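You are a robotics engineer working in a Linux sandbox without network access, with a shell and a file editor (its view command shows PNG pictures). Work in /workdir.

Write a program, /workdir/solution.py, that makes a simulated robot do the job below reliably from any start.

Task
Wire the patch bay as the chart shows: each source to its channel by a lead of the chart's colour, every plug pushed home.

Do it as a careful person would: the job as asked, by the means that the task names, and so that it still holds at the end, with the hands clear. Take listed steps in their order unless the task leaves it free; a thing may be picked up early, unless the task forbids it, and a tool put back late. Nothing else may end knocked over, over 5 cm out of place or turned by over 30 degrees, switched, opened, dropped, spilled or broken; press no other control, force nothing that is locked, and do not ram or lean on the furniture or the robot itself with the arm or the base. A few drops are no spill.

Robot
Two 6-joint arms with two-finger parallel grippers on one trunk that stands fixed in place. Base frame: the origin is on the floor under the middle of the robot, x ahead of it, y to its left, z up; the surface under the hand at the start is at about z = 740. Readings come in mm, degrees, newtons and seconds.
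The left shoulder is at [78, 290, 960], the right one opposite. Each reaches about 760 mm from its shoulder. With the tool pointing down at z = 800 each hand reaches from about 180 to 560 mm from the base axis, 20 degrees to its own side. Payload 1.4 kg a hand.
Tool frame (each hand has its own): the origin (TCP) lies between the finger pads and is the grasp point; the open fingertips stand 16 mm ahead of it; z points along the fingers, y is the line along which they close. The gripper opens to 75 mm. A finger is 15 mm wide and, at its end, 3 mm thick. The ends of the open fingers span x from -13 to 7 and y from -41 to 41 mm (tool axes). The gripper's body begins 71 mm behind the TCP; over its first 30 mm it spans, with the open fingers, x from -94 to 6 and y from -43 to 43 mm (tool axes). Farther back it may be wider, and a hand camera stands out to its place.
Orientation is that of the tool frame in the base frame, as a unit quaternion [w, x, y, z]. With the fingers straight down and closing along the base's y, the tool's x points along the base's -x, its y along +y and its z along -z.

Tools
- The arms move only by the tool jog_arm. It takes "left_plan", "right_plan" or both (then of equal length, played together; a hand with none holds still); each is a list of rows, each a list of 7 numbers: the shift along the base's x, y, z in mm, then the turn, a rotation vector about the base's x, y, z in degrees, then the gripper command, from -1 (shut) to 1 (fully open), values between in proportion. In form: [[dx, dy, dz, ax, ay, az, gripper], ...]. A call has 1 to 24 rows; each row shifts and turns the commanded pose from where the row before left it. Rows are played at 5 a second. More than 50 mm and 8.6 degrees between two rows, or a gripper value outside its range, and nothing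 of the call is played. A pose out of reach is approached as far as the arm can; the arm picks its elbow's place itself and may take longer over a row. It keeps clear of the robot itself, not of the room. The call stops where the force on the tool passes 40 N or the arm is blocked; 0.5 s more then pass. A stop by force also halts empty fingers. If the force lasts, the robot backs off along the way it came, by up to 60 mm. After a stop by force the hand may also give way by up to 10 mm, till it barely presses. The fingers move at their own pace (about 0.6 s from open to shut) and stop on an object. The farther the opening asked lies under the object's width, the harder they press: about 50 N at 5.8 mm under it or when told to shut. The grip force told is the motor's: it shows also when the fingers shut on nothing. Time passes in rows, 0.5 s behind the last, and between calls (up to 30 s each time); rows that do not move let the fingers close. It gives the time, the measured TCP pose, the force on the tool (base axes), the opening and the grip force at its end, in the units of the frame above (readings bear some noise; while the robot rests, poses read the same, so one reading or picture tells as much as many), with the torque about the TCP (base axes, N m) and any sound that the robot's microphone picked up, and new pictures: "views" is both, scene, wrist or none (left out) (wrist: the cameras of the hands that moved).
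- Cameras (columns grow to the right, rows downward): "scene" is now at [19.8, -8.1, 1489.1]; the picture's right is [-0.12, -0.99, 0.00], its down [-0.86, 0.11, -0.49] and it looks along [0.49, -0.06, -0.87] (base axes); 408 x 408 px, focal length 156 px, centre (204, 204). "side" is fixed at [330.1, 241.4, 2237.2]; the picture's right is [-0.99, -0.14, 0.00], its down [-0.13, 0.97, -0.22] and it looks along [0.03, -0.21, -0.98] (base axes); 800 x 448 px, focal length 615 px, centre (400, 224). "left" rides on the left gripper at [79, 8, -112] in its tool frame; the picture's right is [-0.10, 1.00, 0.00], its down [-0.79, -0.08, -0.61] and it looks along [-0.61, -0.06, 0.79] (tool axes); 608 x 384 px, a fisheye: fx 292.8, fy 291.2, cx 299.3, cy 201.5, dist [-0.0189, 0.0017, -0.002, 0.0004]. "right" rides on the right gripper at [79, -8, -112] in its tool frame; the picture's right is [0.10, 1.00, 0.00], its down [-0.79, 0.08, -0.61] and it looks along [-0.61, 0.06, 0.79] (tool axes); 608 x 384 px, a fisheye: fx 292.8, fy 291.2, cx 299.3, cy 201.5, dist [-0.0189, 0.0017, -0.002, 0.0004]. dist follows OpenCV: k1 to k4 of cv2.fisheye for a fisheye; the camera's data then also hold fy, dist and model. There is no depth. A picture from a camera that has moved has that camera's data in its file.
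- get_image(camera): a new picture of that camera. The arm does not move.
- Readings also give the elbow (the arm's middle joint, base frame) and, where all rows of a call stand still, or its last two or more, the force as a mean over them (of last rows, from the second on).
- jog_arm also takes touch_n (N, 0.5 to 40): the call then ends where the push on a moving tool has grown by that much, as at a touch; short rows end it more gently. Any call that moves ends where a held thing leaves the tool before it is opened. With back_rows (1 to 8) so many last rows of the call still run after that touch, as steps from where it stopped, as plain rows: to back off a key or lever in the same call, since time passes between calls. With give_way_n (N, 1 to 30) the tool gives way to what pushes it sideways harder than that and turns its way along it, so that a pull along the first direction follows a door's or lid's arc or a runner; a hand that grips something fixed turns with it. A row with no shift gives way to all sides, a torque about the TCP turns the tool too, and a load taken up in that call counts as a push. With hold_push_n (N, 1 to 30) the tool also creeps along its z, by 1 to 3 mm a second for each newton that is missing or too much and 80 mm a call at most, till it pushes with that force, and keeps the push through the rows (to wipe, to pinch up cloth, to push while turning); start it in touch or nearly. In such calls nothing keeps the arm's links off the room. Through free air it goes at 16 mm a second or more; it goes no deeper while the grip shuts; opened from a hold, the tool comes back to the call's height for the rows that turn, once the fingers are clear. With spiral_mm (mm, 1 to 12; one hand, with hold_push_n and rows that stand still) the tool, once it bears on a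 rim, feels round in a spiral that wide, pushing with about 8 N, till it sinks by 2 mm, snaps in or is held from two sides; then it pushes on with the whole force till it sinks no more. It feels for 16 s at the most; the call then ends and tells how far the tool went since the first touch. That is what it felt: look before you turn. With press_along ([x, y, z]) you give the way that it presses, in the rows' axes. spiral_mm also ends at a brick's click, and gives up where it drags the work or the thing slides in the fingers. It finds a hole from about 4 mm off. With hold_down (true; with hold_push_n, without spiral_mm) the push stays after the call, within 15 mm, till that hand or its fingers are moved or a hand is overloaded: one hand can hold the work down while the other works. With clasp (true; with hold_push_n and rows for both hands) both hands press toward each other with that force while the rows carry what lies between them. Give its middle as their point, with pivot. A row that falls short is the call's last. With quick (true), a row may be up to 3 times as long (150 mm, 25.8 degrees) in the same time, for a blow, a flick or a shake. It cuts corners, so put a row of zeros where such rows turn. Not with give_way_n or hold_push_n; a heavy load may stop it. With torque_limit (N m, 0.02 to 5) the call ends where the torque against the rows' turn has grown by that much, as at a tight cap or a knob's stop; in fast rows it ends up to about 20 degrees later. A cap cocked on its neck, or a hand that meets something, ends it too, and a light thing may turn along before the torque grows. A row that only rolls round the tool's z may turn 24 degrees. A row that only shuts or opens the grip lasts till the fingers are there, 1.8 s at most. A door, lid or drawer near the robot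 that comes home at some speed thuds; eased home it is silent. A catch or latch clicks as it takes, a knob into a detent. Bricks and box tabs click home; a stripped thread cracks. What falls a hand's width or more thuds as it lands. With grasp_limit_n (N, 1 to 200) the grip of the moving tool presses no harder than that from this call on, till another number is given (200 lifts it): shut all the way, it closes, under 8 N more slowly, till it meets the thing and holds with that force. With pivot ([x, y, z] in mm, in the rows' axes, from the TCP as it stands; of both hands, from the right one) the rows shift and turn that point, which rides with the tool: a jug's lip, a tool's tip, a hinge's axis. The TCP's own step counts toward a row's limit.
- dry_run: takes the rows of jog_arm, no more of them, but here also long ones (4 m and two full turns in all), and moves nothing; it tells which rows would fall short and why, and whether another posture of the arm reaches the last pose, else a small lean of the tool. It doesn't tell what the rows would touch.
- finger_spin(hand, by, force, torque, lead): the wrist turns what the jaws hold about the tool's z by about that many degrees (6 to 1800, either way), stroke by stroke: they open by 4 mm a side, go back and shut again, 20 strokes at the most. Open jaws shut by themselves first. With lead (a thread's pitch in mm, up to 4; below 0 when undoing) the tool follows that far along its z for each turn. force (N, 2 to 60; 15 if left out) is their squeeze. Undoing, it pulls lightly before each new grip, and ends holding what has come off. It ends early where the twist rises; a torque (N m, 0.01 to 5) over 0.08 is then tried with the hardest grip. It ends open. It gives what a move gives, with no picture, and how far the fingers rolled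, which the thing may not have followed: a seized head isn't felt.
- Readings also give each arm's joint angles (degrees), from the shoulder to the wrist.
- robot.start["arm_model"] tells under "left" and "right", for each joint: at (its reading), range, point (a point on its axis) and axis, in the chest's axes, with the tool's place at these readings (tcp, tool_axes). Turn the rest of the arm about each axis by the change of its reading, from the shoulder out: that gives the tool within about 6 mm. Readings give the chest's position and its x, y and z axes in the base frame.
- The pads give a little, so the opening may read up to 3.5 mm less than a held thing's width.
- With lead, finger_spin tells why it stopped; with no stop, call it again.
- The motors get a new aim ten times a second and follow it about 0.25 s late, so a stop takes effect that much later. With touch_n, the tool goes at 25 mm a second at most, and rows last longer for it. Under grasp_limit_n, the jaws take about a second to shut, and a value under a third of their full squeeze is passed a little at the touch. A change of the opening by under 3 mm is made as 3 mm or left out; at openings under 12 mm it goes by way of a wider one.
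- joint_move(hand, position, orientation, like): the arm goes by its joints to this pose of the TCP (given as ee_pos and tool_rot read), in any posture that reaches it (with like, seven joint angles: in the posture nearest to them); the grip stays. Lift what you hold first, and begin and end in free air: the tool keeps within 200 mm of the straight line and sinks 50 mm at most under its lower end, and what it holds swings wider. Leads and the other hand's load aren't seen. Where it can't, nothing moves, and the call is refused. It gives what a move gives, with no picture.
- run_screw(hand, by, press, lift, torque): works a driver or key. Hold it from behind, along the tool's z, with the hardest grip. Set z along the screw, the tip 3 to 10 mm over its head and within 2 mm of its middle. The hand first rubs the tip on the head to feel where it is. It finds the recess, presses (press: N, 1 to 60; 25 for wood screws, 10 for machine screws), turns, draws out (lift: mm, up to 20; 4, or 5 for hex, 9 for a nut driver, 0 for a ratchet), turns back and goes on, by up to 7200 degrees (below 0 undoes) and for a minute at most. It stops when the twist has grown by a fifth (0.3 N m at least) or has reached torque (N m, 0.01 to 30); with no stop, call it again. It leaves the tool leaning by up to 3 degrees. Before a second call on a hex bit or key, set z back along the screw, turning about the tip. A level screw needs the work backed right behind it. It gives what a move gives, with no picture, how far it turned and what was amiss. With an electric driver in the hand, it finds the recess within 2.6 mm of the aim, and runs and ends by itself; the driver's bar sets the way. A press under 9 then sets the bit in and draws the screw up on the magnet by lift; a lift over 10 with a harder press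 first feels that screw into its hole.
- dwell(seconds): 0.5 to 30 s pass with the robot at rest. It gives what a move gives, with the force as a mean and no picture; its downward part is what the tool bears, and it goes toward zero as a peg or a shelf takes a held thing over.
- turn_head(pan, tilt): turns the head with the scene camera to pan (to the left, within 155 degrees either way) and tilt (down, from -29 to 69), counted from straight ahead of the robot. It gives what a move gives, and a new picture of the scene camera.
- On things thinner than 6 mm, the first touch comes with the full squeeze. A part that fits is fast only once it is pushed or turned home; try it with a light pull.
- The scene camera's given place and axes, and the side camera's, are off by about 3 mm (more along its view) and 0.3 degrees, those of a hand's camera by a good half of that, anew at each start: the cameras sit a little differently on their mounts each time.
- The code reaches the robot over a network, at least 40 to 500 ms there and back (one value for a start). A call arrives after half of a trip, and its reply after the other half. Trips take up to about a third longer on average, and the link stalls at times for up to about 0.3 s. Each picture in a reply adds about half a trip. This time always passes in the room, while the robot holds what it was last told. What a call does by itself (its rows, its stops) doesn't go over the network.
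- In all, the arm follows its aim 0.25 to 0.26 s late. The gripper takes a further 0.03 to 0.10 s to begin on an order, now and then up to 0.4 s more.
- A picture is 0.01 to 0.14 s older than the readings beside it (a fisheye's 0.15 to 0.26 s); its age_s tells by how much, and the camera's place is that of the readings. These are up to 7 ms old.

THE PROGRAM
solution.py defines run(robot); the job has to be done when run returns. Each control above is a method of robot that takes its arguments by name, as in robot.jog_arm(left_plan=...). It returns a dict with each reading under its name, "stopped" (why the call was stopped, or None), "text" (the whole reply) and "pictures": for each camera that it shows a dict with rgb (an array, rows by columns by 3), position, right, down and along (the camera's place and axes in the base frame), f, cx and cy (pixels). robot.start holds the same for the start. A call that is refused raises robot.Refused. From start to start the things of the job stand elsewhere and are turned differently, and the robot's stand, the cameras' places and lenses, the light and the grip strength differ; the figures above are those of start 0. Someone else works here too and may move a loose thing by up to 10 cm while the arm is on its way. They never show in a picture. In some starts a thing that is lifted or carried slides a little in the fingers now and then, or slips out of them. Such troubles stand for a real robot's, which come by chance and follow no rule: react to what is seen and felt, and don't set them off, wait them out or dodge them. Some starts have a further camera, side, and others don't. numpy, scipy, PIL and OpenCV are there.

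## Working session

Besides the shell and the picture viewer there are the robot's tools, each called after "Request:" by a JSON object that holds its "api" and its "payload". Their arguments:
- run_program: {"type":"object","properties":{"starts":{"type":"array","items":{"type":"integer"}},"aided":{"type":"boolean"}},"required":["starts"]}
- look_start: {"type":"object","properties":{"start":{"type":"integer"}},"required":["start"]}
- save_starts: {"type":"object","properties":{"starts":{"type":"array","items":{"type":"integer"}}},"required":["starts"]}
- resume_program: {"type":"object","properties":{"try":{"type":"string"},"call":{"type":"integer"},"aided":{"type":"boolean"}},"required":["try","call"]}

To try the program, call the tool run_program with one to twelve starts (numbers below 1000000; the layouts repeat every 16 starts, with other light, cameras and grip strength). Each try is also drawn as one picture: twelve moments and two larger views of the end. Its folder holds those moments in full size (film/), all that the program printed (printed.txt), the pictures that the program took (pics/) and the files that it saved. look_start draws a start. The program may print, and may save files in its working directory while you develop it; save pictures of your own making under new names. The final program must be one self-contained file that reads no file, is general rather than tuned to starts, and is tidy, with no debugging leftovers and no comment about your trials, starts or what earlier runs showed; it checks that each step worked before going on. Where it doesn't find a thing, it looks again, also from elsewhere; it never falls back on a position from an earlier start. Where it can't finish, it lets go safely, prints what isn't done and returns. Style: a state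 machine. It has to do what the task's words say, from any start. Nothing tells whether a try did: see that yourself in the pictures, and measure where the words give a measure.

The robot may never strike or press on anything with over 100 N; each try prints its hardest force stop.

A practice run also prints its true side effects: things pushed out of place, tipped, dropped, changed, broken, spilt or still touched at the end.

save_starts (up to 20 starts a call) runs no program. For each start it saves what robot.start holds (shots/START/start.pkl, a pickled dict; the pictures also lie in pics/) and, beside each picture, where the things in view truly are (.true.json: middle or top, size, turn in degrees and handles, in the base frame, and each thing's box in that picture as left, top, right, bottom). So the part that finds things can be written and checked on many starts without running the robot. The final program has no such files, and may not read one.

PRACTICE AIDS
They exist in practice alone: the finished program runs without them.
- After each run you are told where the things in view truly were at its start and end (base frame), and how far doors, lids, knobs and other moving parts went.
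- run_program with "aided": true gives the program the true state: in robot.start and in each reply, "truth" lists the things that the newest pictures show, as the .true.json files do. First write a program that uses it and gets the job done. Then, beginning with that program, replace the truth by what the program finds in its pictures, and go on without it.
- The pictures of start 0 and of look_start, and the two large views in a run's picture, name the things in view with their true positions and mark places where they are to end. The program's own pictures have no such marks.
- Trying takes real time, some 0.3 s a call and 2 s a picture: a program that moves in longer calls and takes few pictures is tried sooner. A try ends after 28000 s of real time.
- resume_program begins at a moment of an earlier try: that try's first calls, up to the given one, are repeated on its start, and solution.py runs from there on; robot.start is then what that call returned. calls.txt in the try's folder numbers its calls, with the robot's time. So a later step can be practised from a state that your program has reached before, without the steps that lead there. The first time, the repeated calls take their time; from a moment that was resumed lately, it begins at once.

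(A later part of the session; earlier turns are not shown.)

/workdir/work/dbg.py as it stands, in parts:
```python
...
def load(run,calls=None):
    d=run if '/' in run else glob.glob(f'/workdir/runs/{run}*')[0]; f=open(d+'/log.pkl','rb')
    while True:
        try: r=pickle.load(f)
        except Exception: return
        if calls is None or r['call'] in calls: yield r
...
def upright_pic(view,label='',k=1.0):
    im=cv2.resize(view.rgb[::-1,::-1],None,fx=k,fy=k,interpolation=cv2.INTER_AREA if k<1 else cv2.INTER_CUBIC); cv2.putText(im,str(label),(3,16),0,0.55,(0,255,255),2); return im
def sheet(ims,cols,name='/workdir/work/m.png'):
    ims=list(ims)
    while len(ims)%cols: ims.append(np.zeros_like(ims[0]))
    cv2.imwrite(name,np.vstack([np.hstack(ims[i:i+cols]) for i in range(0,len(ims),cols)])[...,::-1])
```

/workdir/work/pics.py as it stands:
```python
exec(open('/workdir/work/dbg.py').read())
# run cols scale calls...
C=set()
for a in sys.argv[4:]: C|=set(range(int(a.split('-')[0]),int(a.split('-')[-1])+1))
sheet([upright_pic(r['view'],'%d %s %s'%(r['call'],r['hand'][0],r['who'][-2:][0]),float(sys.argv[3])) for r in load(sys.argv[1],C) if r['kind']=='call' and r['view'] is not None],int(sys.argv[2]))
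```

View /workdir/runs/022_start161/film.png

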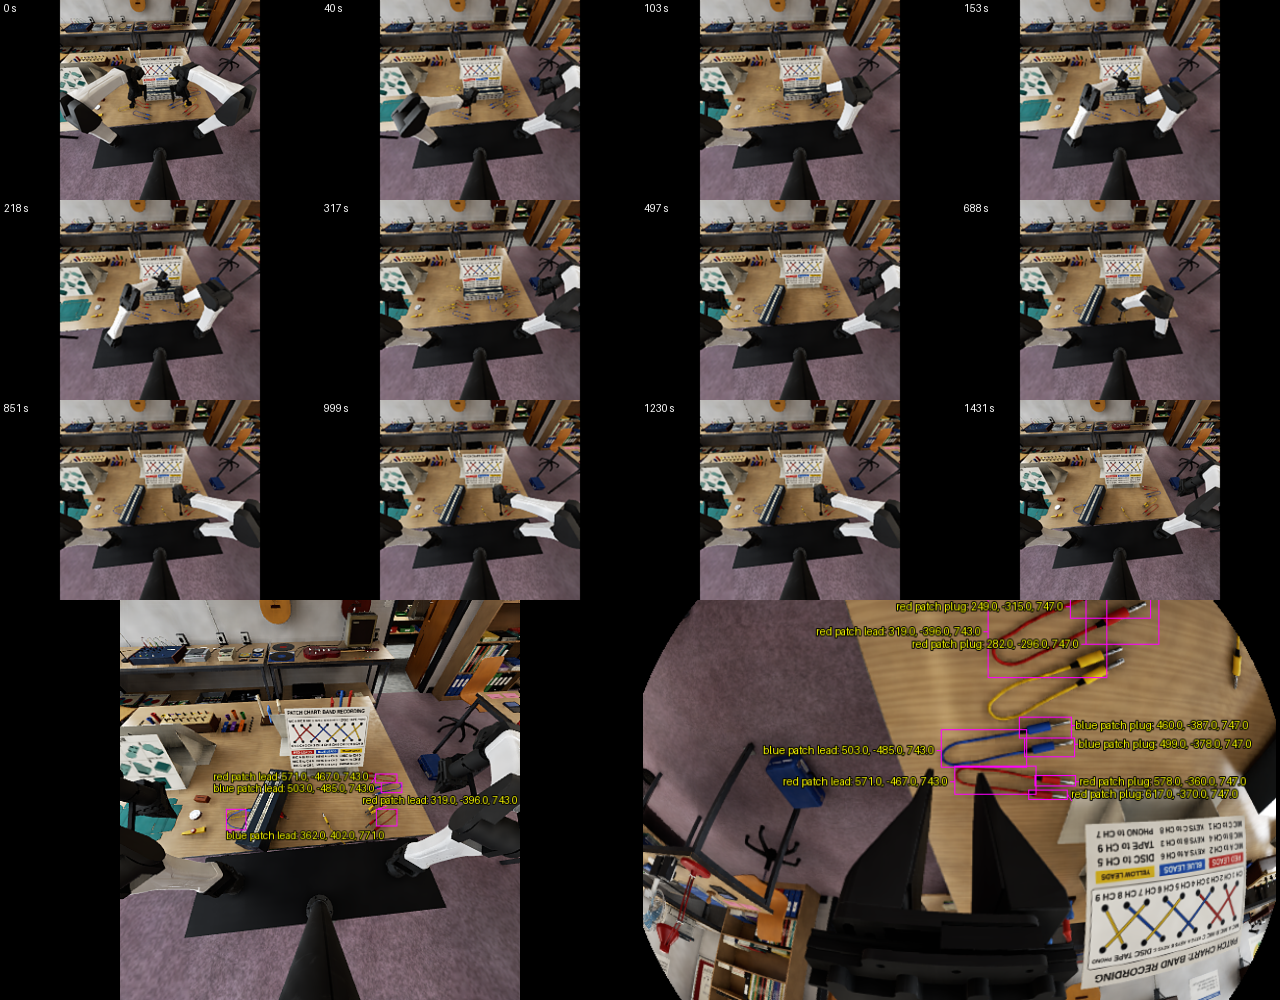

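```bash
cd /workdir && awk -F'[[ ]' '$2>=112 && $2<=140' runs/022_start161/out.txt | cut -c1-260
```

```text
[112 342s]   l pick_state/pick/shut_at/press [626.  205.8 769.5] [-83.6  43.8   7. ] lag [0.2 2.1 0.8 0.1 1.5 0.3] F [1.3, 1.0, 5.2] w 41.9   
[113 344s]   l pick_state/pick/shut_at/grip [612.9 204.2 767. ] [-82.6  43.9   2.8] lag [ 0.2  2.   0.8 -2.1  2.  -0. ] F [2.74, 1.44, 6.29] w 12.2 PIC  
[113 344s] BOTTOM [-7.4 -0.7 -3. ] pitch -0.1 yaw -0.0 q 0.79 slid -6.5
[114 346s]   l pick_state/pick/follow [620.4 198.  801.6] [-84.   41.7   5.2] lag [ 0.3 -2.2  0.5 -0.3  0.6 -0.7] F [-0.91, -0.2, -2.62] w 12.2 PIC  
[114 346s] PICKED yellow [626.3 207.4 750.8] -114 (42.0, 7, 30) w 12.2 [-4.4 -0.8 -3.4] pitch -2.0 yaw -1.4 q 0.77 bite 4.0
[114 346s] STATE carry_state
[115 350s]   l carry_state/carry/move/follow [ 483.8  254.8 1188.2] [-6.1 54.3  0.2] lag [ 0.4 -0.6  0.3 -1.5  0.5  0.8] F [3.0, 0.6, 4.1] w 12.2   
[116 355s]   l carry_state/carry/move/follow [ 390.8  -46.  1130.9] [-46.4  51.6   0.7] lag [ 0.2  0.3  0.6 -3.1  0.5  1.2] F [1.0, -0.5, 1.0] w 12.2   
[117 359s]   l carry_state/carry/move/follow [ 392.4  -80.5 1100. ] [-48.9  54.   -0.1] lag [ 0.3  0.6  1.2 -1.6 -0.5 -0.6] F [0.68, -0.14, 1.94] w 12.2   
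[118 364s]   l carry_state/lay/move/follow [ 361.5 -177.2  889.7] [-0.5 43.2  0.9] lag [ 0.3  0.9  0.4 -0.5  1.   0.5] F [-2.79, 9.97, -1.63] w 12.2 PIC  
[118 364s] STATE enter_state
[119 368s]   l enter_state/enter/move/follow [ 377.9 -181.2  796.7] [-1.3 39.9 -0.1] lag [-0.2  1.3  1.1 -1.1 -0.4 -0.5] F [-0.28, -0.7, 1.77] w 12.2 PIC  
[120 371s]   l enter_state/enter/settle [ 398.8 -184.5  798.9] [ 1.  41.2 -0.2] lag [-0.4  1.2 -0.3  0.5 -0.5 -0.6] F [-5.06, 9.06, 0.71] w 12.2 PIC  
[120 371s] TIP 15 [-7.5  4.3  2.3] held [-9.2 -0.4 -2.3] pitch -0.1 yaw -0.4 q 0.80 dir [ 0.8 -1.4] bay [ 458.9 -100.2  796.5] 0.2
[121 374s]   l enter_state/enter/settle [ 401.1 -185.9  798.2] [ 0.5 41.7  0.6] lag [-0.4  1.  -0.1  0.  -0.5 -0.5] F [-4.63, 8.61, 0.53] w 12.2 PIC  
[121 374s] TIP 15 [-3.   0.2  1.6] held [-9.1 -0.4 -2.3] pitch 0.0 yaw -0.4 q 0.80 dir [-0.2 -0.4] bay [456.8 -97.8 797.5] 0.3
[122 376s]   l enter_state/enter [ 405.7 -184.   797.1] [ 0.3 41.3  1.7] lag [-0.6 -0.3  2.8 -2.  -0.7 -0.4] F [-4.9, 6.3, 1.4] w 12.2   
[123 378s]   l enter_state/enter/press [ 414.1 -182.8  797.4] [ 0.5 40.3  0.7] lag [-2.   1.5 -2.7 -2.3  4.2 -0.7] F [-6.35, 0.74, -0.01] w 12.2 PIC  
[123 378s] TIP 15 [14.4 -0.5 -0.3] held [-9.5 -0.4 -2.2] pitch -0.2 yaw -0.4 q 0.81 dir [-0.2 -1.9] bay [451.9 -94.  797.1] 0.2
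[123 378s] STATE seat_state
[124 383s]   r seat/hold_bay/move/follow [ 505.5 -292.5  898.2] [88.8 25.1 -0.7] lag [ 0.3  1.   0.7 -0.9 -0.7  1. ] F [0.3, 0.0, 2.1] w 0.0   
[125 385s]   r seat/hold_bay/move/follow [ 502.5 -293.4  856. ] [87.9 25.2 -0.1] lag [-0.4  1.7  0.2 -1.3  0.8  0.4] F [0.9, 1.0, 5.5] w 0.0   
[126 387s]   r seat_state/seat/hold_bay/press [ 496.3 -293.2  847.7] [85.9 24.9  2.3] lag [ 0.   8.4  4.8 -1.   5.1 -0.5] F [1.4, -0.7, 28.2] w 0.0   
[127 392s]   l seat_state/seat/press [ 434.3 -180.2  798.9] [-0.7 42.8  1.1] lag [-5.1  3.6 -9.  -4.2 11.2  0.4] F [-12.9, -1.83, -0.27] w 12.2 PIC  
[127 392s] TIP 15 [31.6 -0.4 -0.1] held [-9.6 -0.4 -1.9] pitch -0.7 yaw -0.4 q 0.75 dir [-0.2  0.5] bay [457.1 -92.3 803.1] -1.0
[128 398s]   l seat_state/seat/press [ 439.2 -181.1  798.6] [ 0.1 42.9 -1. ] lag [ -7.2   8.6 -20.8  -3.3  14.6  -0.1] F [-17.82, -7.29, 2.42] w 12.4 PIC  
[128 398s] TIP 15 [32.1 -0.6 -0.1] held [-10.7  -0.4  -1.5] pitch -0.7 yaw -0.5 q 0.78 dir [-1.2  0.2] bay [458.4 -93.2 801.2] 0.3
[129 400s]   l seat_state/seat/let_go_bay/relax [ 431.4 -182.6  795.7] [-1.5 41.9  0.5] lag [-0.6 -1.7  3.6 -3.   0.6  0.1] F [0.2, -4.0, 1.5] w 12.4   
[130 400s]   l seat_state/seat/let_go_bay/relax [ 435.4 -185.7  798.4] [-1.3 42.7 -0.8] lag [ 0.   1.1 -2.4  1.6  0.2  0.1] F [0.6, -3.2, 1.2] w 12.6   
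[131 402s]   r seat_state/seat/let_go_bay/relax [ 501.9 -292.4  856. ] [86.4 25.   0.6] lag [-0.1  0.7  0.8 -0.2  0.3 -0.2] F [1.3, -0.6, 6.7] w 0.0   
[132 403s]   r seat_state/seat/let_go_bay/relax [ 503.3 -292.7  855.5] [87.5 25.1  0.1] lag [ 0.  -0.   0.1 -0.1  0.2  0.1] F [-1.4, -0.3, 3.7] w 0.0   
[133 408s]   r seat/let_go_bay/move/follow [ 298.5 -481.  1009.8] [-15.   15.1   0. ] lag [-0.2 -0.9 -1.5  1.1  0.8  0.9] F [-0.3, -0.4, -1.7] w 0.0   
[133 408s] STATE check_state
[134 409s]   l check_state/release/grip [ 433.5 -182.2  791.9] [-1.5 42.6  0.6] lag [-0.1  0.9 -3.3  1.7  0.   0.2] F [2.48, -4.74, -0.51] w 20.5   
[135 411s]   l check_state/release/follow [ 435.  -181.8  795.2] [-1.4 42.6  0.4] lag [-0.3  1.1 -0.3  0.4 -0.6 -0.5] F [-0.66, 0.17, 1.17] w 20.5 PIC  
[135 411s] DEPTH 15 31.03297665795992
[135 411s] STATE plan_state
[135 411s] STATE find_mate_state
[136 416s]   l look_from/travel/move/follow [325.2 -46.9 875.5] [-52.6  -0.3   2.3] lag [ 1.2 -9.2 -3.1  5.7 -2.9 -1.3] F [5.08, -2.12, -23.09] w 12.6 PIC  
[136 416s] LEADS r(257,-320,118)/(292,-301,118) b(504,-390,104)/(465,-399,102) y(351,-336,115)/(374,-327,125) r(581,-374,78)/(620,-383,79) r(292,-334,120)/(256,-356,117) r(417,99,-102)/(377,105,-101) b(256,107,-109)/(294,92,-110) y(386,255,-84)/(426,264,-87) b
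[136 416s] MATE L7 PLAN ['(-107,98,-31)']
[136 416s] STATE plan_state
[136 416s] MOVE U9r+0 right yellow  from (-107,98,-31) grip (42.0, 0, 0) cost 0.0  cpu 0.0
[136 416s] STATE pick_state
[137 421s]   l step_aside/travel/move/follow [ 299.6  478.3 1008.7] [14.8 14.2 -0.2] lag [-0.8  0.7 -0.7  0.3 -0.8 -0.7] F [-2.4, -3.0, -3.8] w 12.2   
[138 426s]   r pick_state/travel/move/follow [344.5  16.9 804.3] [-32.4  41.7   1.3] lag [-0.1  1.1  0.5 -0.3  0.9  0.4] F [-0.01, 0.21, 1.71] w 28.1 PIC  
[138 426s] PRINT PICK: the yellow plug isn't where it was
[138 426s] STATE recover_state
[139 428s]   r recover_state/relax [345.8  17.4 804.3] [-33.3  41.8   2. ] lag [ 0.  -0.   0.1 -0.2  0.1  0. ] F [-0.5, 2.3, -0.3] w 28.1   
[140 429s]   r recover_state/relax [347.4  18.9 804.7] [-33.1  42.    2.6] lag [ 0.   0.1 -0.1  0.2  0.   0.1] F [0.7, 0.1, -0.6] w 28.1   
```

```bash
cd /workdir && python3 work/sum.py 022 172 | cut -c1-1500 | head -5; awk -F'[[ ]' '$2>=103 && $2<=135' runs/022_start172/out.txt | cut -c1-250
```

```text
== 022_start172 
  [19] U4r+0 (-143,18,114)>(-112,-156,-62) e3 s31/34 D31 mate(-124,-116,-73) [48] L6l+0 (-124,-116,-73) held(x-3 p2.0 b4.0) e3 s31/36 D31 
  [74] U8l+0 (-82,275,-86)>(-112,68,62) e3 s22/33/35 D31 mate(-147,18,80) [104] L9r+0 (-147,18,80) bot(3 q0.5) e1 !!115:ENTER: the right arm: stopped in row 7 (right hand): the arm was block!! e1 !!122:ENTER: the right arm: stopped in row 6 (right hand): the arm was block!! mate(-126,-102,84) [134] L9r+22 (-126,-102,84) !!145:ENTER: the yellow plug doesn't show between the fingers!! !!151:ENTER: the yellow plug doesn't show between the fingers!! mate(-88,-62,56) [160] L9r+0 (-88,-62,56) bot(-8 q0.8) bot(4 q0.4) !!173:PICK: the yellow plug doesn't show between the fingers!! mate(-109,-66,69) [181] L9r+0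 (-109,-66,69)g0,-10 bot(2 q0.4) !!187:PICK: the yellow plug doesn't show between the fingers!! mate(-106,-52,46) [196] L9r+0 (-106,-52,46)g0,10 !!198:PICK: the yellow plug isn't where it was!! mate(-108,-51,44) [203] L9r+0 (-108,-51,44)g-7,0 held(x-1 p-7.8 b11.5) e23 !!252:ENTER: the plug didn't find channel 9!! e8 s28/32/32 D30 
  [283] L8r+47 SHIFTl (155,386,-115)g5,0,-180>(-90,-331,-62) held(x-8 p-39.5 b0.5) !!290:SHIFT: there is no place to lay the lead!! 
  [295] L8r+47 SHIFTl (194,370,-112)g5,0,-180>(-90,-331,-62) bot(-6 q0.8) held(x-8 p-40.2 b0.7) !!307:SHIFT: there is no place to lay the lead!! 
[103 306s]   l check_state/release/follow [ 384.6 -155.9  888.7] [-7.  40.1  3.5] lag [ 0.3 -2.9  1.1 -0.4  1.1  0.2] F [0.48, -0.35, -2.34] w 21.3 PIC  
[103 306s] DEPTH 7 30.599603211835927
[103 306s] STATE plan_state
[103 306s] STATE find_mate_state
[104 310s]   l look_from/travel/move/follow [356.5  51.3 931.5] [-0.2 -5.3  0.3] lag [-0.5 -1.6  1.1 -0.  -0.7 -0.7] F [3.62, -3.43, 0.52] w 0.0 PIC  
[104 310s] LEADS b(541,-334,89)/(501,-333,89) r(585,-348,94)/(625,-345,94) y(469,-335,90)/(428,-334,89) r(390,-311,104)/(350,-319,103) y(609,261,-67)/(570,255,-89) r(483,269,-94)/(522,273,-96) b(356,239,-86)/(317,235,-85) y(307,7,73)
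[104 310s] MATE U8 PLAN ['(-147,18,80)']
[104 310s] STATE plan_state
[104 310s] MOVE L9r+0 right yellow  from (-147,18,80) grip (42.0, 0, 0) cost 3.0  cpu 0.0
[104 310s] STATE pick_state
[105 315s]   l step_aside/travel/move/follow [ 299.6  478.3 1007.3] [15.2 14.2 -0.2] lag [-0.5  0.6 -0.4  0.2 -0.8 -1. ] F [-3.1, -3.4, -3.6] w 0.0   
[106 320s]   r pick_state/travel/move/follow [302.2   1.1 798.4] [73.8 41.3  0.4] lag [ 0.1  1.2  0.2 -0.6 -0.8 -0.6] F [0.09, -0.1, 2.53] w 28.1 PIC  
[107 323s]   r pick_state/pick/shut_at/settle [300.1  -0.5 769.8] [70.8 41.2  0.6] lag [ 0.5  1.2  0.2 -0.9  0.8  0.5] F [0.8, -0.6, 3.0] w 28.1   
[108 324s]   r pick/shut_at/move/follow [299.6  -0.4 759.1] [70.5 41.2  0.8] lag [ 0.6  2.5  0.1 -3.   0.8 -0.9] F [-2.3, -6.0, 13.9] w 28.1   
[109 325s]   r pick_state/pick/shut_at/press [305.    0.7 761. ] [71.9 42.  -1.5] lag [ 0.5  1.8  0.5  0.5 -0.1  0.3] F [-1.4, -5.0, 11.6] w 27.8   
[110 327s]   r pick_state/pick/shut_at/grip [297.9   4.2 761.2] [72.  42.5  0.8] lag [ 0.3  1.8  0.3  0.6  0.9 -0. ] F [-1.38, -2.26, 8.14] w 12.0 PIC  
[110 327s] BOTTOM [3.2 1.4 0.7] pitch 3.5 yaw 0.4 q 0.46 slid 3.2
[111 329s]   r pick_state/pick/follow [305.3  11.7 800.6] [71.2 41.6  0.3] lag [ 0.6 -1.5 -1.2  0.4  1.   0.7] F [-0.26, -1.04, -3.85] w 12.0 PIC  
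[111 329s] PICKED yellow [306.7  15.2 748.1] 71 (42.0, 0, 0) w 12.0 [2.6 1.3 0.8] pitch 3.1 yaw 0.5 q 0.54 bite 7.2
[111 329s] STATE carry_state
[112 333s]   r carry_state/bring/move/follow [ 334.3 -133.3  883.7] [-1.1 35.8 13.9] lag [-2.6 -2.8 -1.4  6.7 13.9 -1.2] F [3.96, 14.89, -14.04] w 12.0 PIC  
[112 333s] STATE enter_state
[113 339s]   r enter_state/enter/move/follow [ 351.4 -189.9  793.1] [ 8.8 42.8 10.1] lag [-2.3  0.9  0.5  2.9 11.5 -2.1] F [-2.06, 9.09, 4.75] w 12.2 PIC  
[114 343s]   r enter_state/enter/settle [ 357.4 -199.5  794.9] [21.3 42.8 17.3] lag [-3.   0.8 -0.7  1.  19.2 -2.2] F [-5.65, 13.33, 3.22] w 12.2 PIC  
[114 343s] TIP 17 [-9.2 93.6 14.3] held [-3.7  0.8  1.5] pitch -0.3 yaw -0.1 q 0.45 dir [21.4  1.8] bay [406.8 -93.8 789.4] 9.5
[115 345s]   r enter_state/enter/settle [ 360.8 -195.   789.4] [26.8 48.1 14.9] lag [-5.1 -1.8 -1.9  8.6 21.  -1.6] F [-2.0, 3.1, 1.3] w 12.2 PIC stopped in row 7 (right hand): the arm was blocked; the commanded pose is now the measured one 
[115 345s] PRINT ENTER: the right arm: stopped in row 7 (right hand): the arm was blocked; the commanded pose is now the measured one
[115 345s] STATE recover_state
[116 347s]   r recover_state/relax [ 360.4 -192.9  790.3] [26.8 48.2 15.7] lag [-0.  -0.  -0.   0.1  0.2 -0.1] F [-2.03, 3.77, 1.02] w 12.2   
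[117 348s]   r recover_state/relax [ 358.8 -194.4  788.5] [26.9 47.6 15.2] lag [-0.   0.   0.1 -0.3  0.   0. ] F [-2.0, 2.8, 0.2] w 12.2   
[118 350s]   r recover_state/back_off/follow [ 332.7 -193.7  840.5] [24.1 44.2 18. ] lag [-0.  -1.6 -1.2 -0.1  1.1 -0.3] F [0.9, 5.3, -5.4] w 12.2   
[119 352s]   r recover_state/move/follow [ 327.4 -186.2  869.7] [ 7.7 37.3 13. ] lag [-1.8 -4.7 -0.6  2.4 15.  -2.3] F [2.2, 15.14, -12.3] w 12.2 PIC  
[119 352s] STATE enter_state
[120 358s]   r enter_state/enter/move/follow [ 350.7 -228.2  783.7] [18.  42.5 11.5] lag [-2.8 -1.   1.5 -0.8 11.  -3.1] F [-3.26, 14.26, 6.12] w 12.2 PIC  
[121 361s]   r enter_state/enter/settle [ 350.  -233.   777.7] [23.2 40.1 18.5] lag [-4.  -0.6 -1.  -1.2 17.8 -3.7] F [-8.15, 19.51, 6.74] w 12.2 PIC  
[121 361s] TIP 17 [-12.   93.    0.8] held [-1.4  0.8  0.7] pitch -0.1 yaw -0.2 q 0.43 dir [17.3  1. ] bay [ 397.9 -122.9  783.6] 14.5
[122 363s]   r enter_state/enter/settle [ 365.5 -246.9  771.8] [26.3 45.3 12. ] lag [-3.6 -4.6 -3.3  7.5 16.6 -1. ] F [-0.5, -0.3, 0.6] w 12.2 PIC stopped in row 6 (right hand): the arm was blocked; the commanded pose is now the measured one 
[122 363s] PRINT ENTER: the right arm: stopped in row 6 (right hand): the arm was blocked; the commanded pose is now the measured one
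[122 363s] STATE recover_state
[123 365s]   r recover_state/relax [ 361.9 -236.9  772.4] [26.8 45.1 14.4] lag [-0.9 -0.1  0.1 -0.1  0.7 -0.6] F [-1.85, -0.32, 1.23] w 12.2   
[124 366s]   r recover_state/relax [ 361.1 -235.4  771.7] [26.3 44.4 14.8] lag [-0.4 -0.   0.3 -0.6  0.  -0.6] F [-2.1, -1.5, 0.8] w 12.2   
[125 368s]   r recover_state/back_off/follow [ 346.7 -235.8  831.7] [25.9 44.  14.9] lag [-1.  -2.1 -0.   0.2 -1.3 -1.2] F [-0.3, 0.8, -3.2] w 12.2   
[125 368s] STATE shift_state
[126 372s]   r shift_state/bring/move/follow [ 300.  -244.7  801.1] [88.6 40.2  0.4] lag [-2.   0.4 -0.5  1.4  0.1 -4.2] F [-2.9, 1.6, 0.3] w 12.2   
[127 374s]   r shift_state/put_down/move/follow [ 297.4 -241.1  755. ] [89.2 41.2  0.6] lag [-2.2  0.7  0.6 -0.4 -1.3 -3.6] F [-0.5, 1.9, 3.8] w 12.2   
[128 374s]   r shift_state/put_down [ 298.7 -232.8  755. ] [89.2 42.   0.9] lag [-1.5 -0.1  0.1  0.3  0.1 -2.1] F [-1.2, -1.8, -0.1] w 12.2   
[129 376s]   r shift_state/put_down/grip [ 298.2 -233.9  754.3] [88.9 41.4  1.2] lag [-1.6 -0.1  0.   0.4 -0.1 -2.6] F [-0.15, -1.04, -0.06] w 26.0   
[130 377s]   r shift_state/put_down/follow [ 299.4 -240.4  800.3] [89.3 41.2  0.2] lag [-2.4 -1.1 -0.7  1.8 -1.3 -3.7] F [0.1, 0.0, -2.6] w 26.3   
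[130 377s] STATE plan_state
[130 377s] STATE find_mate_state
[131 383s]   r look_from/travel/move/follow [ 345.4 -223.3  902.8] [-1.5 -4.8  0.8] lag [-0.8 -1.7 -2.3  8.5 -0.7 -0.1] F [-4.4, 0.22, -13.77] w 2.3 PIC  
[131 383s] LEADS b(541,-334,89)/(501,-333,89) r(585,-348,94)/(625,-345,94) y(609,261,-67)/(570,255,-89) r(483,269,-94)/(522,273,-96) b(356,239,-86)/(317,235,-85) y(435,-357,95)/(298,-217,88) r(388,-311,104)/(349,-320,103) y(510,-387,67)
[132 386s]   r look_from/travel/move/follow [ 337.4 -211.1  906. ] [33.6 -7.1 -5.7] lag [-1.5 -3.6 -0.2  6.8 -2.  -4. ] F [7.77, -1.23, -12.25] w 2.3 PIC  
[132 386s] LEADS b(541,-334,89)/(501,-333,89) r(585,-348,94)/(625,-345,94) y(609,261,-67)/(570,255,-89) r(483,269,-94)/(522,273,-96) b(356,239,-86)/(317,235,-85) y(298,-215,89)/(436,-354,87) r(390,-310,105)/(350,-319,104) y(512,-387,64)
[133 391s]   r look_from/travel/move/follow [ 326.3 -236.8  907.1] [-32.6 -14.1   9.7] lag [ 2.  -4.2 -2.   4.3  7.8  6.7] F [10.98, 9.85, -16.57] w 2.3 PIC  
[133 391s] LEADS b(541,-334,89)/(501,-333,89) r(585,-348,94)/(625,-345,94) y(609,261,-67)/(570,255,-89) r(483,269,-94)/(522,273,-96) b(356,239,-86)/(317,235,-85) y(298,-215,89)/(436,-354,87) r(390,-310,105)/(350,-319,104) y(512,-387,64)
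[134 394s]   r look_from/travel/move/follow [ 333.7 -237.5  906.4] [-4.5 -8.   0.4] lag [ 0.1  0.5 -5.7  6.3  1.9 -4.8] F [-2.64, 4.33, -15.4] w 2.3 PIC  
[134 394s] LEADS b(541,-334,89)/(501,-333,89) r(585,-348,94)/(625,-345,94) y(609,261,-67)/(570,255,-89) r(483,269,-94)/(522,273,-96) b(356,239,-86)/(317,235,-85) y(512,-387,64) y(299,-214,93)/(432,-356,90) r(387,-310,103)/(348,-318,102)
[134 394s] MATE U8 PLAN ['(-126,-102,84)']
[134 394s] STATE plan_state
[134 394s] MOVE L9r+22 right yellow  from (-126,-102,84) grip (42.0, 0, 0) cost 0.0  cpu 0.1
[134 394s] STATE pick_state
[135 401s]   r pick_state/travel/move/follow [ 258.8 -242.4  826.2] [89.9 33.3 -4.5] lag [ -0.8  21.1 -11.5  -2.3  -9.4  -5.7] F [-0.27, 0.93, 2.15] w 28.3 PIC  
```

```bash
cd /workdir && python3 work/pics.py 022_start172 3 0.7 105-116 && cat src/g_grip.py
```

```text
# ---------------------------------------------------------------------------
# Grips, and the room that a hand needs
# ---------------------------------------------------------------------------

PLUGGING_TILT = 42.0                # the hand leans back over the cord, so that it can push
FINGER_ENDS = np.array([(x, y, 16.0) for x in (-13, 7) for y in (-10, 10)])
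HAND = np.array(
    [(x, side * half, z) for side in (-1, 0, 1) for z, half, front, back in (
        (16, 17, -13, 7), (-15, 26, -42, 7), (-48, 38, -73, 7), (-71, 45, -94, 6), (-110, 52, -94, 6), (-200, 52, -94, 0))
     for x in np.linspace(front, back, 4)]
    + [(x, y, z) for x in (40, 75, 103) for y in (-32, 0, 32) for z in (-135, -95)], float)


class Grip:
    """How the hand stands to a plug that lies on the table; with a swing, the plug turns as the fingers shut."""

    def __init__(self, tilt, roll, swing):
        self.tilt, self.roll, self.swing = tilt, roll, swing
        self.askew = abs(wrap(2 * swing) / 2)
        self.opening = 14 + 14 / np.cos(np.radians(self.askew)) + 20 * np.tan(np.radians(self.askew))
        self.cost = (roll / 11) ** 2 + (self.askew / 26) ** 2
        axes = attitude(swing, tilt, roll)
        depth = ((FINGER_ENDS @ axes.T)[:, 2].min() + PLUG_RADIUS) / np.cos(np.radians(roll))
        ahead = np.array([9, 3, 7]) @ np.cos(np.radians([90 - tilt, tilt, swing]))
        self.tool = Frame(-turn([0, 0, swing]) @ turn([roll, 0, 0]) @ [ahead, 0, depth], axes)

    def on(self, plug):
        return Frame(plug.centre, turn([0, 0, plug.yaw])) @ self.tool

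    def held(self, colour):
        """Where the plug will sit in the tool's frame."""
        return Plug(colour, np.zeros(3), heading(self.swing + 180 * (abs(self.swing) > 90))).moved(self.tool.inverse)


SWINGS = range(-50, 51, 10)
PLUGGING_GRIPS = sorted((Grip(PLUGGING_TILT, roll, swing) for roll in range(-14, 15, 7) for swing in SWINGS),
                        key=lambda grip: grip.cost)
PLAIN_GRIPS = sorted((Grip(tilt, roll, wrap(swing + flip)) for tilt in (20, 5, 35, 48) for flip in (0, 180)
                      for roll in range(-28, 29, 7) for swing in SWINGS), key=lambda grip: grip.cost)
USUAL_HOLD = PLUGGING_GRIPS[0].held("red")


def pose_for(held, goal, roll=0.0):
    """The tool pose that brings a held plug to a goal, with the hand leaning right by a roll about the plug."""
    def axes(axis, side):
        side = unit(side - axis * (side @ axis))
        return np.column_stack([axis, side, np.cross(axis, side)])

    rotation = max((axes(goal.axis, sense * np.cross(UP, goal.axis)) @ axes(held.axis, np.array([0.0, 1, 0])).T
                    for sense in (1, -1)), key=lambda rotation: -rotation[2, 2])
    rotation = turn(roll * goal.axis) @ rotation
    return Frame(goal.centre - rotation @ held.centre, rotation)


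def bite(held):
    """How far the fingers' ends reach past a held plug's axis."""
    return ((FINGER_ENDS - held.centre) @ unit(UP - held.axis * held.axis[2])).max()


def hanging_tip(held, axes):
    """Where, from the TCP, the tip of a held lead's other plug hangs."""
    radius, leaving = 55.0, -axes @ held.axis
    rise = np.arcsin(leaving[2])
    drop = CORD_LENGTH + radius * (np.cos(rise) - np.pi / 2 - rise) + BOOT_LENGTH + 2 * PLUG_HALF + PIN_LENGTH
    return axes @ held.boot + radius * (1 + leaving[2]) * unit(leaving * [1, 1, 0]) - drop * UP


def cord_between(first, second):
    """Points along a cord that joins two plugs in one bow."""
    t = np.linspace(0, 1, 28)[:, None]
    for handle in range(210, 0, -10):
        inner = [(plug.boot - handle * plug.axis) * [1, 1, 0] + TABLE_Z * UP for plug in (first, second)]
        curve = (1 - t) ** 3 * first.boot + 3 * t * (1 - t) * ((1 - t) * inner[0] + t * inner[1]) + t ** 3 * second.boot
        if np.linalg.norm(np.diff(curve, axis=0), axis=1).sum() < CORD_LENGTH:
            break
    return curve


def box_clearance(points, boxes):
    """How far points keep from boxes (pairs of corners); below zero inside."""
    beyond = np.maximum(boxes[:, 0] - points[..., None, :], points[..., None, :] - boxes[:, 1])
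    return np.where(beyond.max(-1) > 0, np.linalg.norm(np.maximum(beyond, 0), axis=-1), beyond.max(-1)).min(-1)


def finger_clearance(plug, grip, points):
    """How far points on the table keep from the place where the open fingers come down."""
    local = (points - plug.centre) @ turn([0, 0, plug.yaw + grip.swing])
    half = grip.opening / 2 + 4
    return box_clearance(local, np.array([[[-18, -half, -50], [12, half, 50]]])).min(initial=99.0)
```

View /workdir/work/m.png

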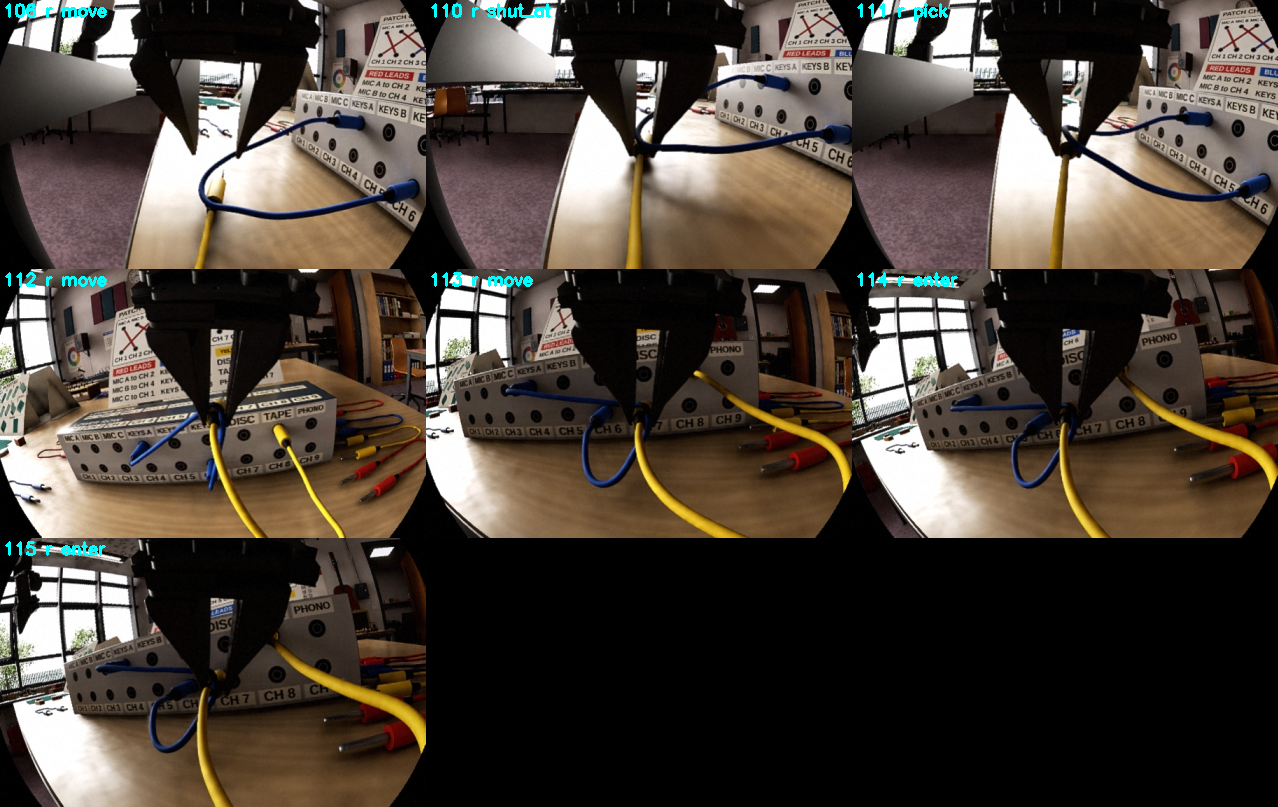

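```bash
cd /workdir && cat > work/t60.py <<'E'
exec(open('/workdir/work/dbg.py').read())
ims=[]
for a in sys.argv[3:]:
    s,c=a.split(':'); run=s if '_' in s else sys.argv[1]+'_start'+s
    for r in load(run,{int(c)}):
        if r['kind']=='call' and r['view'] is not None: ims.append(upright_pic(r['view'],'%s %s %s'%(a,r['hand'][0],r['who'][-2:][0]),float(sys.argv[2])))
sheet(ims,3)
E
python3 work/t60.py 022 0.7 162:306 164:208 164:215 170:259 170:489 170:659 173:123 174:437 175:115 175:121 172:198 170:699
```

```text
(no output)
```

View /workdir/work/m.png

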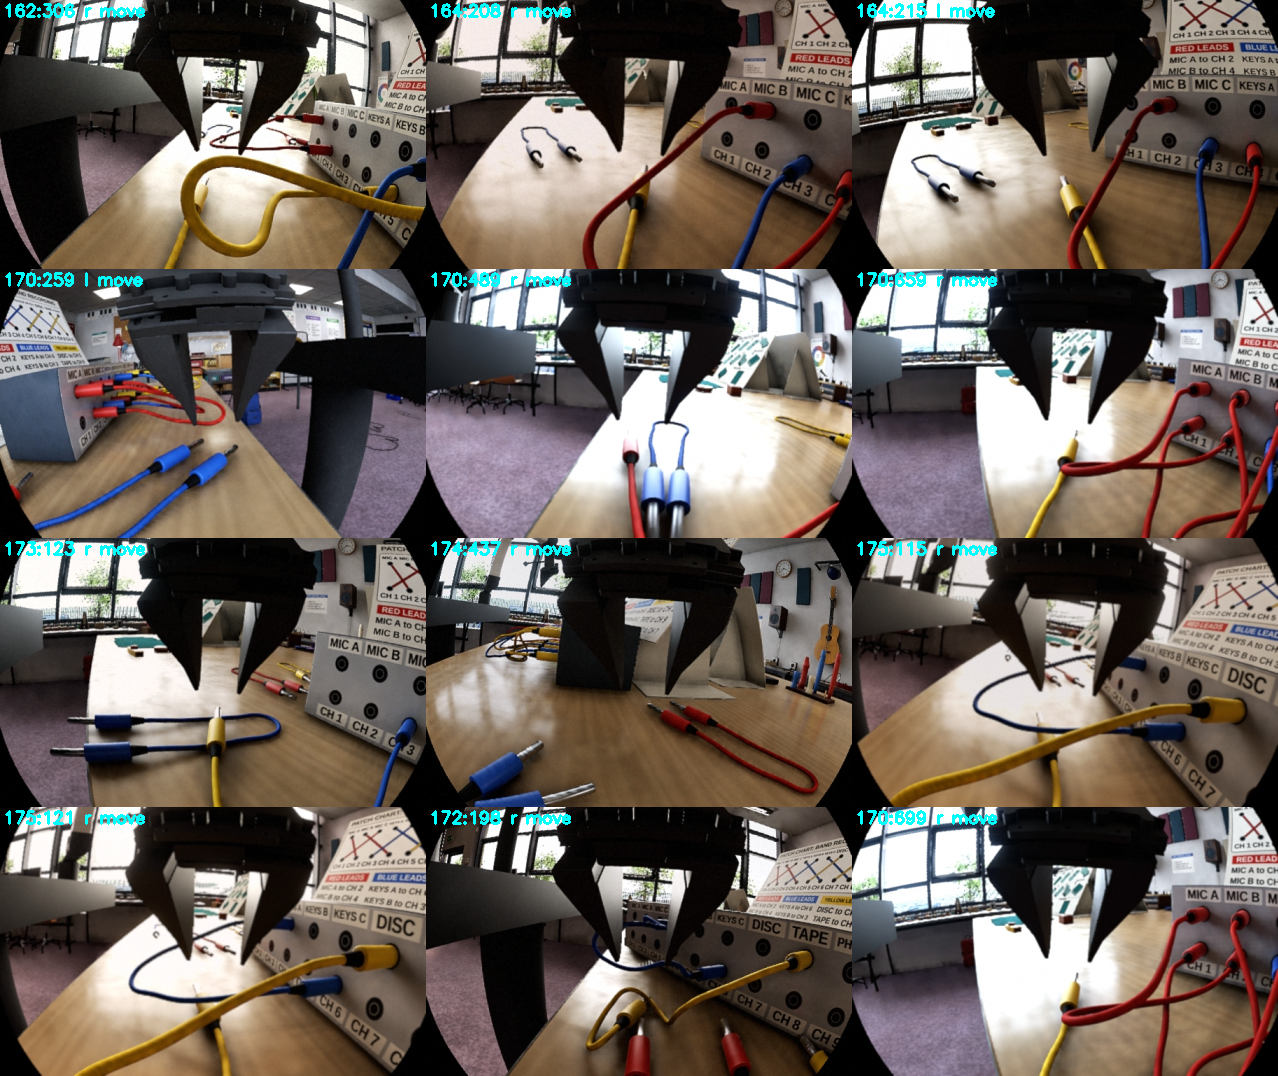

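```bash
cd /workdir && cat src/c_plug.py src/e_table.py
```

```text
# ---------------------------------------------------------------------------
# Plugs: outline fit
# ---------------------------------------------------------------------------

def outline(eye, centre, axis, ends, radii, count):
    """Closed outline, as seen from eye, of cones given by arrays of centres and axes.

    Gives the points and, for each, how far round it lies from the side facing the eye.
    """
    offset = eye - centre
    level = np.sum(offset * axis, -1, keepdims=True)
    across = offset - level * axis
    distance = np.maximum(np.linalg.norm(across, axis=-1, keepdims=True), max(radii) + 0.5)
    near = unit(across)
    side = np.cross(axis, near)
    limb = np.arccos(np.mean(radii) / distance)
    arc = np.linspace(1, -1, count + 2)[1:-1]
    run = np.linspace(0, 1, count)
    rear = np.where(level < ends[0], np.pi - arc * (np.pi - limb), arc * limb)
    front = np.where(level > ends[1], np.pi + arc * (np.pi - limb), -arc * limb)
    angle = np.concatenate([rear, -limb + 0 * run, front, limb + 0 * run], -1)
    share = np.concatenate([0 * run, run, 0 * run + 1, run[::-1]])
    station = ends[0] + share * (ends[1] - ends[0])
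    radius = radii[0] + share * (radii[1] - radii[0])
    spokes = np.cos(angle)[..., None] * near[..., None, :] + np.sin(angle)[..., None] * side[..., None, :]
    return centre[..., None, :] + station[:, None] * axis[..., None, :] + radius[:, None] * spokes, angle


def outward(uv):
    """Outward normals of closed pixel outlines."""
    tangent = np.roll(uv, -1, -2) - np.roll(uv, 1, -2)
    normal = unit(np.stack([tangent[..., 1], -tangent[..., 0]], -1))
    sense = np.sum(normal * (uv - uv.mean(-2, keepdims=True)), (-1, -2), keepdims=True)
    return normal * np.sign(sense)


def plug_edges(view, centre, axis, count):
    """Pixels, normals (leading out of the colour) and weights of the outlines of body, black boot and cord's start."""
    eye, half, end = view.camera.origin, PLUG_HALF - 0.5, -PLUG_HALF - BOOT_LENGTH
    behind = np.sum((eye - centre) * axis, -1, keepdims=True) < 0
    body, angle = outline(eye, centre, axis, (-half, half), (PLUG_RADIUS - 0.2,) * 2, count)
    boot, _ = outline(eye, centre, axis, (end, -PLUG_HALF), BOOT_RADII[::-1], count // 2)
    cord, _ = outline(eye, centre, axis, (end - 3, end), (CORD_RADIUS,) * 2, count // 2)
    body, boot, cord = map(view.project, (body, boot, cord))
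    weights = [1.0 * (np.cos(angle) > -0.7), behind * np.repeat([0.0, 0.6, 0.6, 0.6], count // 2),
               behind * np.repeat([0.0, 0.7, 2.0, 0.7], count // 2)]
    return (np.concatenate([body, boot, cord], -2), np.concatenate([outward(body), -outward(boot), outward(cord)], -2),
            np.concatenate(weights, -1))


def edge_strength(view, colour, uv, normal, reach):
    """How sharply the plug's colour ends at the pixels of an outline."""
    chroma = view.chroma(colour)
    return np.maximum(sample(chroma, uv - reach * normal) - sample(chroma, uv + reach * normal), 0) / 80


class Plug:
    """A plug's body centre and the direction of its pin."""

    def __init__(self, colour, centre, axis, quality=0.0):
        self.colour, self.centre, self.axis, self.quality = colour, np.array(centre, float), unit(axis), quality

    @property
    def tip(self):
        return self.centre + (PLUG_HALF + PIN_LENGTH) * self.axis

    @property
    def boot(self):
        return self.centre - (PLUG_HALF + BOOT_LENGTH) * self.axis

    @property
    def yaw(self):
        return yaw_of(self.axis)

    def gap(self, other):
        return float(np.linalg.norm(self.centre - other.centre))

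    def moved(self, frame):
        return Plug(self.colour, frame(self.centre), frame.axes @ self.axis, self.quality)


def fit_plug(view, guess, across, spread, search=None):
    """Fit a plug's outline to the picture.

    The five unknowns are shifts along the axis, along `across` and square to both (mm), and
    swings of the axis toward those two (degrees). `spread` is how far each may plausibly be
    from the guess; `search` gives, for each, the values to try first.
    """
    colour = guess.colour
    side = unit(across - np.dot(across, guess.axis) * guess.axis)
    frame = np.array([guess.axis, side, np.cross(guess.axis, side)])
    spread = np.array(spread, float)

    def pose(x):
        return guess.centre + x[..., :3] @ frame, unit(guess.axis + np.radians(x[..., 3:]) @ frame[1:])

    def refine(x):
        count, quality = 14, 0.0
        for reach in (3.0, 2.0, 1.5, 1.5, 1.25):
            uv, normal, weight = plug_edges(view, *pose(x + np.vstack([np.zeros(5), 0.1 * np.eye(5)])), count)
            slope = (np.sum((uv[1:] - uv[0]) * normal[0], -1) / 0.1).T
            offsets = np.arange(-reach, reach + 0.01, 0.25)
            strength = edge_strength(view, colour, uv[0] + offsets[:, None, None] * normal[0], normal[0], 1.0)
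            peak = strength.max(0)
            crest = np.maximum(strength - 0.75 * peak, 0) + 1e-9
            error = offsets @ crest / crest.sum(0)
            usable = weight[0] * view.shows(uv[0])
            trust = usable * np.minimum(peak / 0.2, 1) / (1 + (error / (0.5 * reach)) ** 2) / 0.5 ** 2
            hessian = slope.T @ (slope * trust[:, None]) + np.diag(spread ** -2)
            x = x + np.linalg.solve(hessian, slope.T @ (trust * error) - x / spread ** 2)
            quality = np.sum(usable * np.minimum(peak / 0.15, 1) * np.exp(-error ** 2)) / weight[0].sum()
        return quality - 0.005 * np.sum((x / spread) ** 2), quality, x

    starts = np.zeros((1, 5))
    if search is not None:
        trials = np.array(list(itertools.product(*search)), float)
        uv, normal, weight = plug_edges(view, *pose(trials), 6)
        strength = np.sqrt(edge_strength(view, colour, uv, normal, 2.0))
        score = np.sum(weight * strength, -1) / weight.sum(-1) - 0.003 * np.sum((trials / spread) ** 2, -1)
        starts = trials[np.argsort(-score)[:3]]
    _, quality, best = max(map(refine, starts), key=lambda result: result[0])
    return Plug(colour, *pose(best), quality)


# ---------------------------------------------------------------------------
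# What lies on the table
# ---------------------------------------------------------------------------

def bay_hides(bay, eye, points):
    """Which points lie in, or from the eye behind, the bay and the plugs that stand out of it."""
    eye, points = bay.inverse(eye), bay.inverse(points)
    hidden = np.zeros(points.shape[:-1], bool)
    for low, high in (((0, -BAY_LENGTH / 2, -10), (400, BAY_LENGTH / 2, BAY_HEIGHT)),
                      ((-2 * PLUG_HALF, JACKS[-1, 1], ROW_HEIGHTS[1]), (0, JACKS[0, 1], ROW_HEIGHTS[0]))):
        ends = (np.array([low, high]) - eye) / (points - eye + 1e-6)[..., None, :]
        hidden |= ends.min(-2).max(-1) < np.minimum(ends.max(-2).min(-1), 1)
    return hidden


def table_shows(view, bay, points, slant=60.0):
    """Which points of the table the picture shows, and steeply enough."""
    steep = unit(view.camera.origin - points)[..., 2] > np.cos(np.radians(slant))
    return steep & view.clear(view.project(points)) & ~bay_hides(bay, view.camera.origin, points)


def tint(view, colour):
    """How clearly each pixel has a lead's colour rather than the table's, from 0 to 1."""
    if "tint " + colour not in view.layers:
        layer = view.layer(colour)
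        small = np.clip(cv2.resize(layer, None, fx=0.25, fy=0.25, interpolation=cv2.INTER_AREA) * 255, 12, 255)
        table = cv2.resize(cv2.medianBlur(small.astype(np.uint8), 21), layer.shape[::-1]) / np.float32(255)
        view.layers["tint " + colour] = np.clip((layer - table - 0.03) / 0.25, 0, 1)
    return view.layers["tint " + colour]


def strands(view, colour):
    """How clearly each pixel belongs to something narrow of a lead's colour, from 0 to 1."""
    if "strands " + colour not in view.layers:
        layer = view.layer(colour)
        around = cv2.medianBlur(np.clip(layer * 160 + 100, 0, 255).astype(np.uint8), 19) / np.float32(160) - 100 / 160
        contrast = np.minimum(layer - around - 0.02, 2 * layer + 0.25 * (colour == "blue"))
        view.layers["strands " + colour] = np.clip(contrast / 0.22, 0, 1) * view.layers["clear"]
    return view.layers["strands " + colour]


def lying_plug(view, guess, search=None):
    """Fit a plug that lies on the table."""
    return fit_plug(view, guess, np.cross(UP, guess.axis), (8, 8, 0.3, 15, 3), search)


def boot_evidence(view, plug):
    """Above zero if the black boot and the cord show behind the plug rather than before it."""
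    def darkest(sense):
        points = plug.centre + sense * np.outer([20.5, 23, 25.5], plug.axis)
        return np.log(sample(view.layer("grey"), view.project(points)).mean() + 10)

    def cord(sense):
        points = (plug.centre - 2 * UP + sense * np.array([33, 37, 41, 45])[:, None, None] * plug.axis
                  + np.outer(np.arange(-5, 6), np.cross(UP, plug.axis)))
        return sample(strands(view, plug.colour), view.project(points)).max(1).mean()

    return darkest(1) - darkest(-1) + 1.5 * (cord(-1) - cord(1))


def find_plugs(view, bay, slant=60.0):
    """The plugs that a picture shows lying on the table."""
    step, eye = 1.5, view.camera.origin
    reach = (eye[2] - TABLE_Z) * np.tan(np.radians(slant))
    xs, ys = np.arange(max(eye[0] - reach, 200), min(eye[0] + reach, 800), step), eye[1] + np.arange(-reach, reach, step)
    grid = np.stack(np.meshgrid(xs, ys, TABLE_Z + PLUG_RADIUS), -1)[:, :, 0]
    uv, shown = view.project(grid), table_shows(view, bay, grid, slant)
    x, y = np.meshgrid(*[np.arange(-18, 19) * step] * 2)
    yaws, plugs = np.arange(0, 180, 15), []
    for colour in COLOURS:
        image, scores = sample(tint(view, colour), uv) * shown, []
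        for c, s, _ in map(heading, yaws):
            along, across = np.abs(c * x + s * y), np.abs(c * y - s * x)
            body, ends = (along < 15) & (across < 5.5), (along > 19) & (along < 26) & (across < 6)
            scores.append(cv2.filter2D(image, -1, body / body.sum() - 0.3 * ends / ends.sum()))
        score, best = np.max(scores, 0), np.argmax(scores, 0)
        for _ in range(12):
            at = np.unravel_index(score.argmax(), score.shape)
            if score[at] < 0.45:
                break
            plug = Plug(colour, grid[at], heading(yaws[best[at]]))
            plug = lying_plug(view, plug)
            evidence = boot_evidence(view, plug)
            plug = lying_plug(view, Plug(colour, plug.centre, plug.axis * np.sign(evidence)))
            offset = grid - grid[at]
            along = offset @ heading(yaws[best[at]])
            score[(np.abs(along) < 26) & (np.sum(offset ** 2, -1) - along ** 2 < 11 ** 2)] = 0
            whole = table_shows(view, bay, plug.centre + np.outer([-20, 20], plug.axis), slant + 3).all()
            if whole and plug.quality > 0.6 and abs(evidence) > 0.25 and not any(plug.gap(other) < 10 for other in plugs):
                plugs.append(plug)
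    return plugs


def trace_cord(view, plug):
    """Follow a plug's cord over the table, as far as a cord is long."""
    step, bends = 9.0, np.arange(-36, 37, 6.0)
    own = strands(view, plug.colour)
    cover = 0.4 * np.max([strands(view, colour) for colour in COLOURS] + [1 - view.layers["clear"]], 0)
    image = cv2.GaussianBlur(np.maximum(own, cover), (0, 0), 0.7)
    paths, yaws, scores = plug.boot[None, None], np.array([plug.yaw + 180]), np.zeros(1)
    for count in range(int(CORD_LENGTH / step)):
        yaws = yaws[:, None] + bends
        stride = step * np.stack([np.cos(np.radians(yaws)), np.sin(np.radians(yaws)), 0 * yaws - 0.18 * (count < 3)], -1)
        points = paths[:, None, None, -1] + stride[:, :, None] * np.array([[0.33], [0.67], [1.0]])
        gains = sample(image, view.project(points)).mean(-1) - 0.25 * (bends / 36) ** 2
        scores, ends = (scores[:, None] + gains).ravel(), points[:, :, -1].reshape(-1, 3)
        order = np.argsort(-scores)[:400]
        _, distinct = np.unique(np.column_stack([ends[order, :2] // 3, yaws.ravel()[order] // 12]), axis=0, return_index=True)
        keep = order[np.sort(distinct)[:60]]
        paths = np.concatenate([paths[keep // len(bends)], ends[keep, None]], 1)
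        yaws, scores = yaws.ravel()[keep], scores[keep]
    return paths[0], sample(own, view.project(paths[0]))


class Lead:
    """A lead as it lies or will lie: its plugs on the table, points along its cord, and the jack that holds one end."""

    def __init__(self, colour, plugs, cord=NOWHERE, jack=None, slant=0.0):
        self.colour, self.plugs, self.cord, self.jack, self.slant = colour, plugs, cord, jack, slant

    @property
    def plug_points(self):
        return np.reshape([np.linspace(plug.boot, plug.tip, 9) for plug in self.plugs], (-1, 3))

    @property
    def points(self):
        return np.vstack([self.cord, self.plug_points])

    def has(self, plug):
        return self.colour == plug.colour and any(plug.gap(own) < 28 for own in self.plugs)


def find_leads(view, bay):
    """The leads in a picture; a plug whose cord doesn't lead to another makes a lead by itself."""
    plugs = find_plugs(view, bay)
    traces = [trace_cord(view, plug) for plug in plugs]

    def miss(a, b):
        path, strength = traces[a]
        return np.linalg.norm(path[-3:] - plugs[b].boot, axis=1).min() + 60 * max(0.6 - strength.mean(), 0)

    def slant(members):
        return max(np.degrees(np.arccos(unit(view.camera.origin - plug.centre)[2])) for plug in members)

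    pairs = sorted((min(miss(a, b), miss(b, a)), a, b) for a, b in itertools.combinations(range(len(plugs)), 2)
                   if plugs[a].colour == plugs[b].colour)
    leads, free = [], set(range(len(plugs)))
    for distance, a, b in pairs:
        if distance < 32 and {a, b} <= free:
            free -= {a, b}
            members = [plugs[a], plugs[b]]
            leads.append(Lead(plugs[a].colour, members, traces[a if miss(a, b) < miss(b, a) else b][0], slant=slant(members)))
    for a in free:
        path, strength = traces[a]
        seen = np.argmax(np.cumsum(strength - 0.5)) + 1
        if seen >= 3:
            leads.append(Lead(plugs[a].colour, [plugs[a]], path[:seen], slant=slant([plugs[a]])))
    return leads
```

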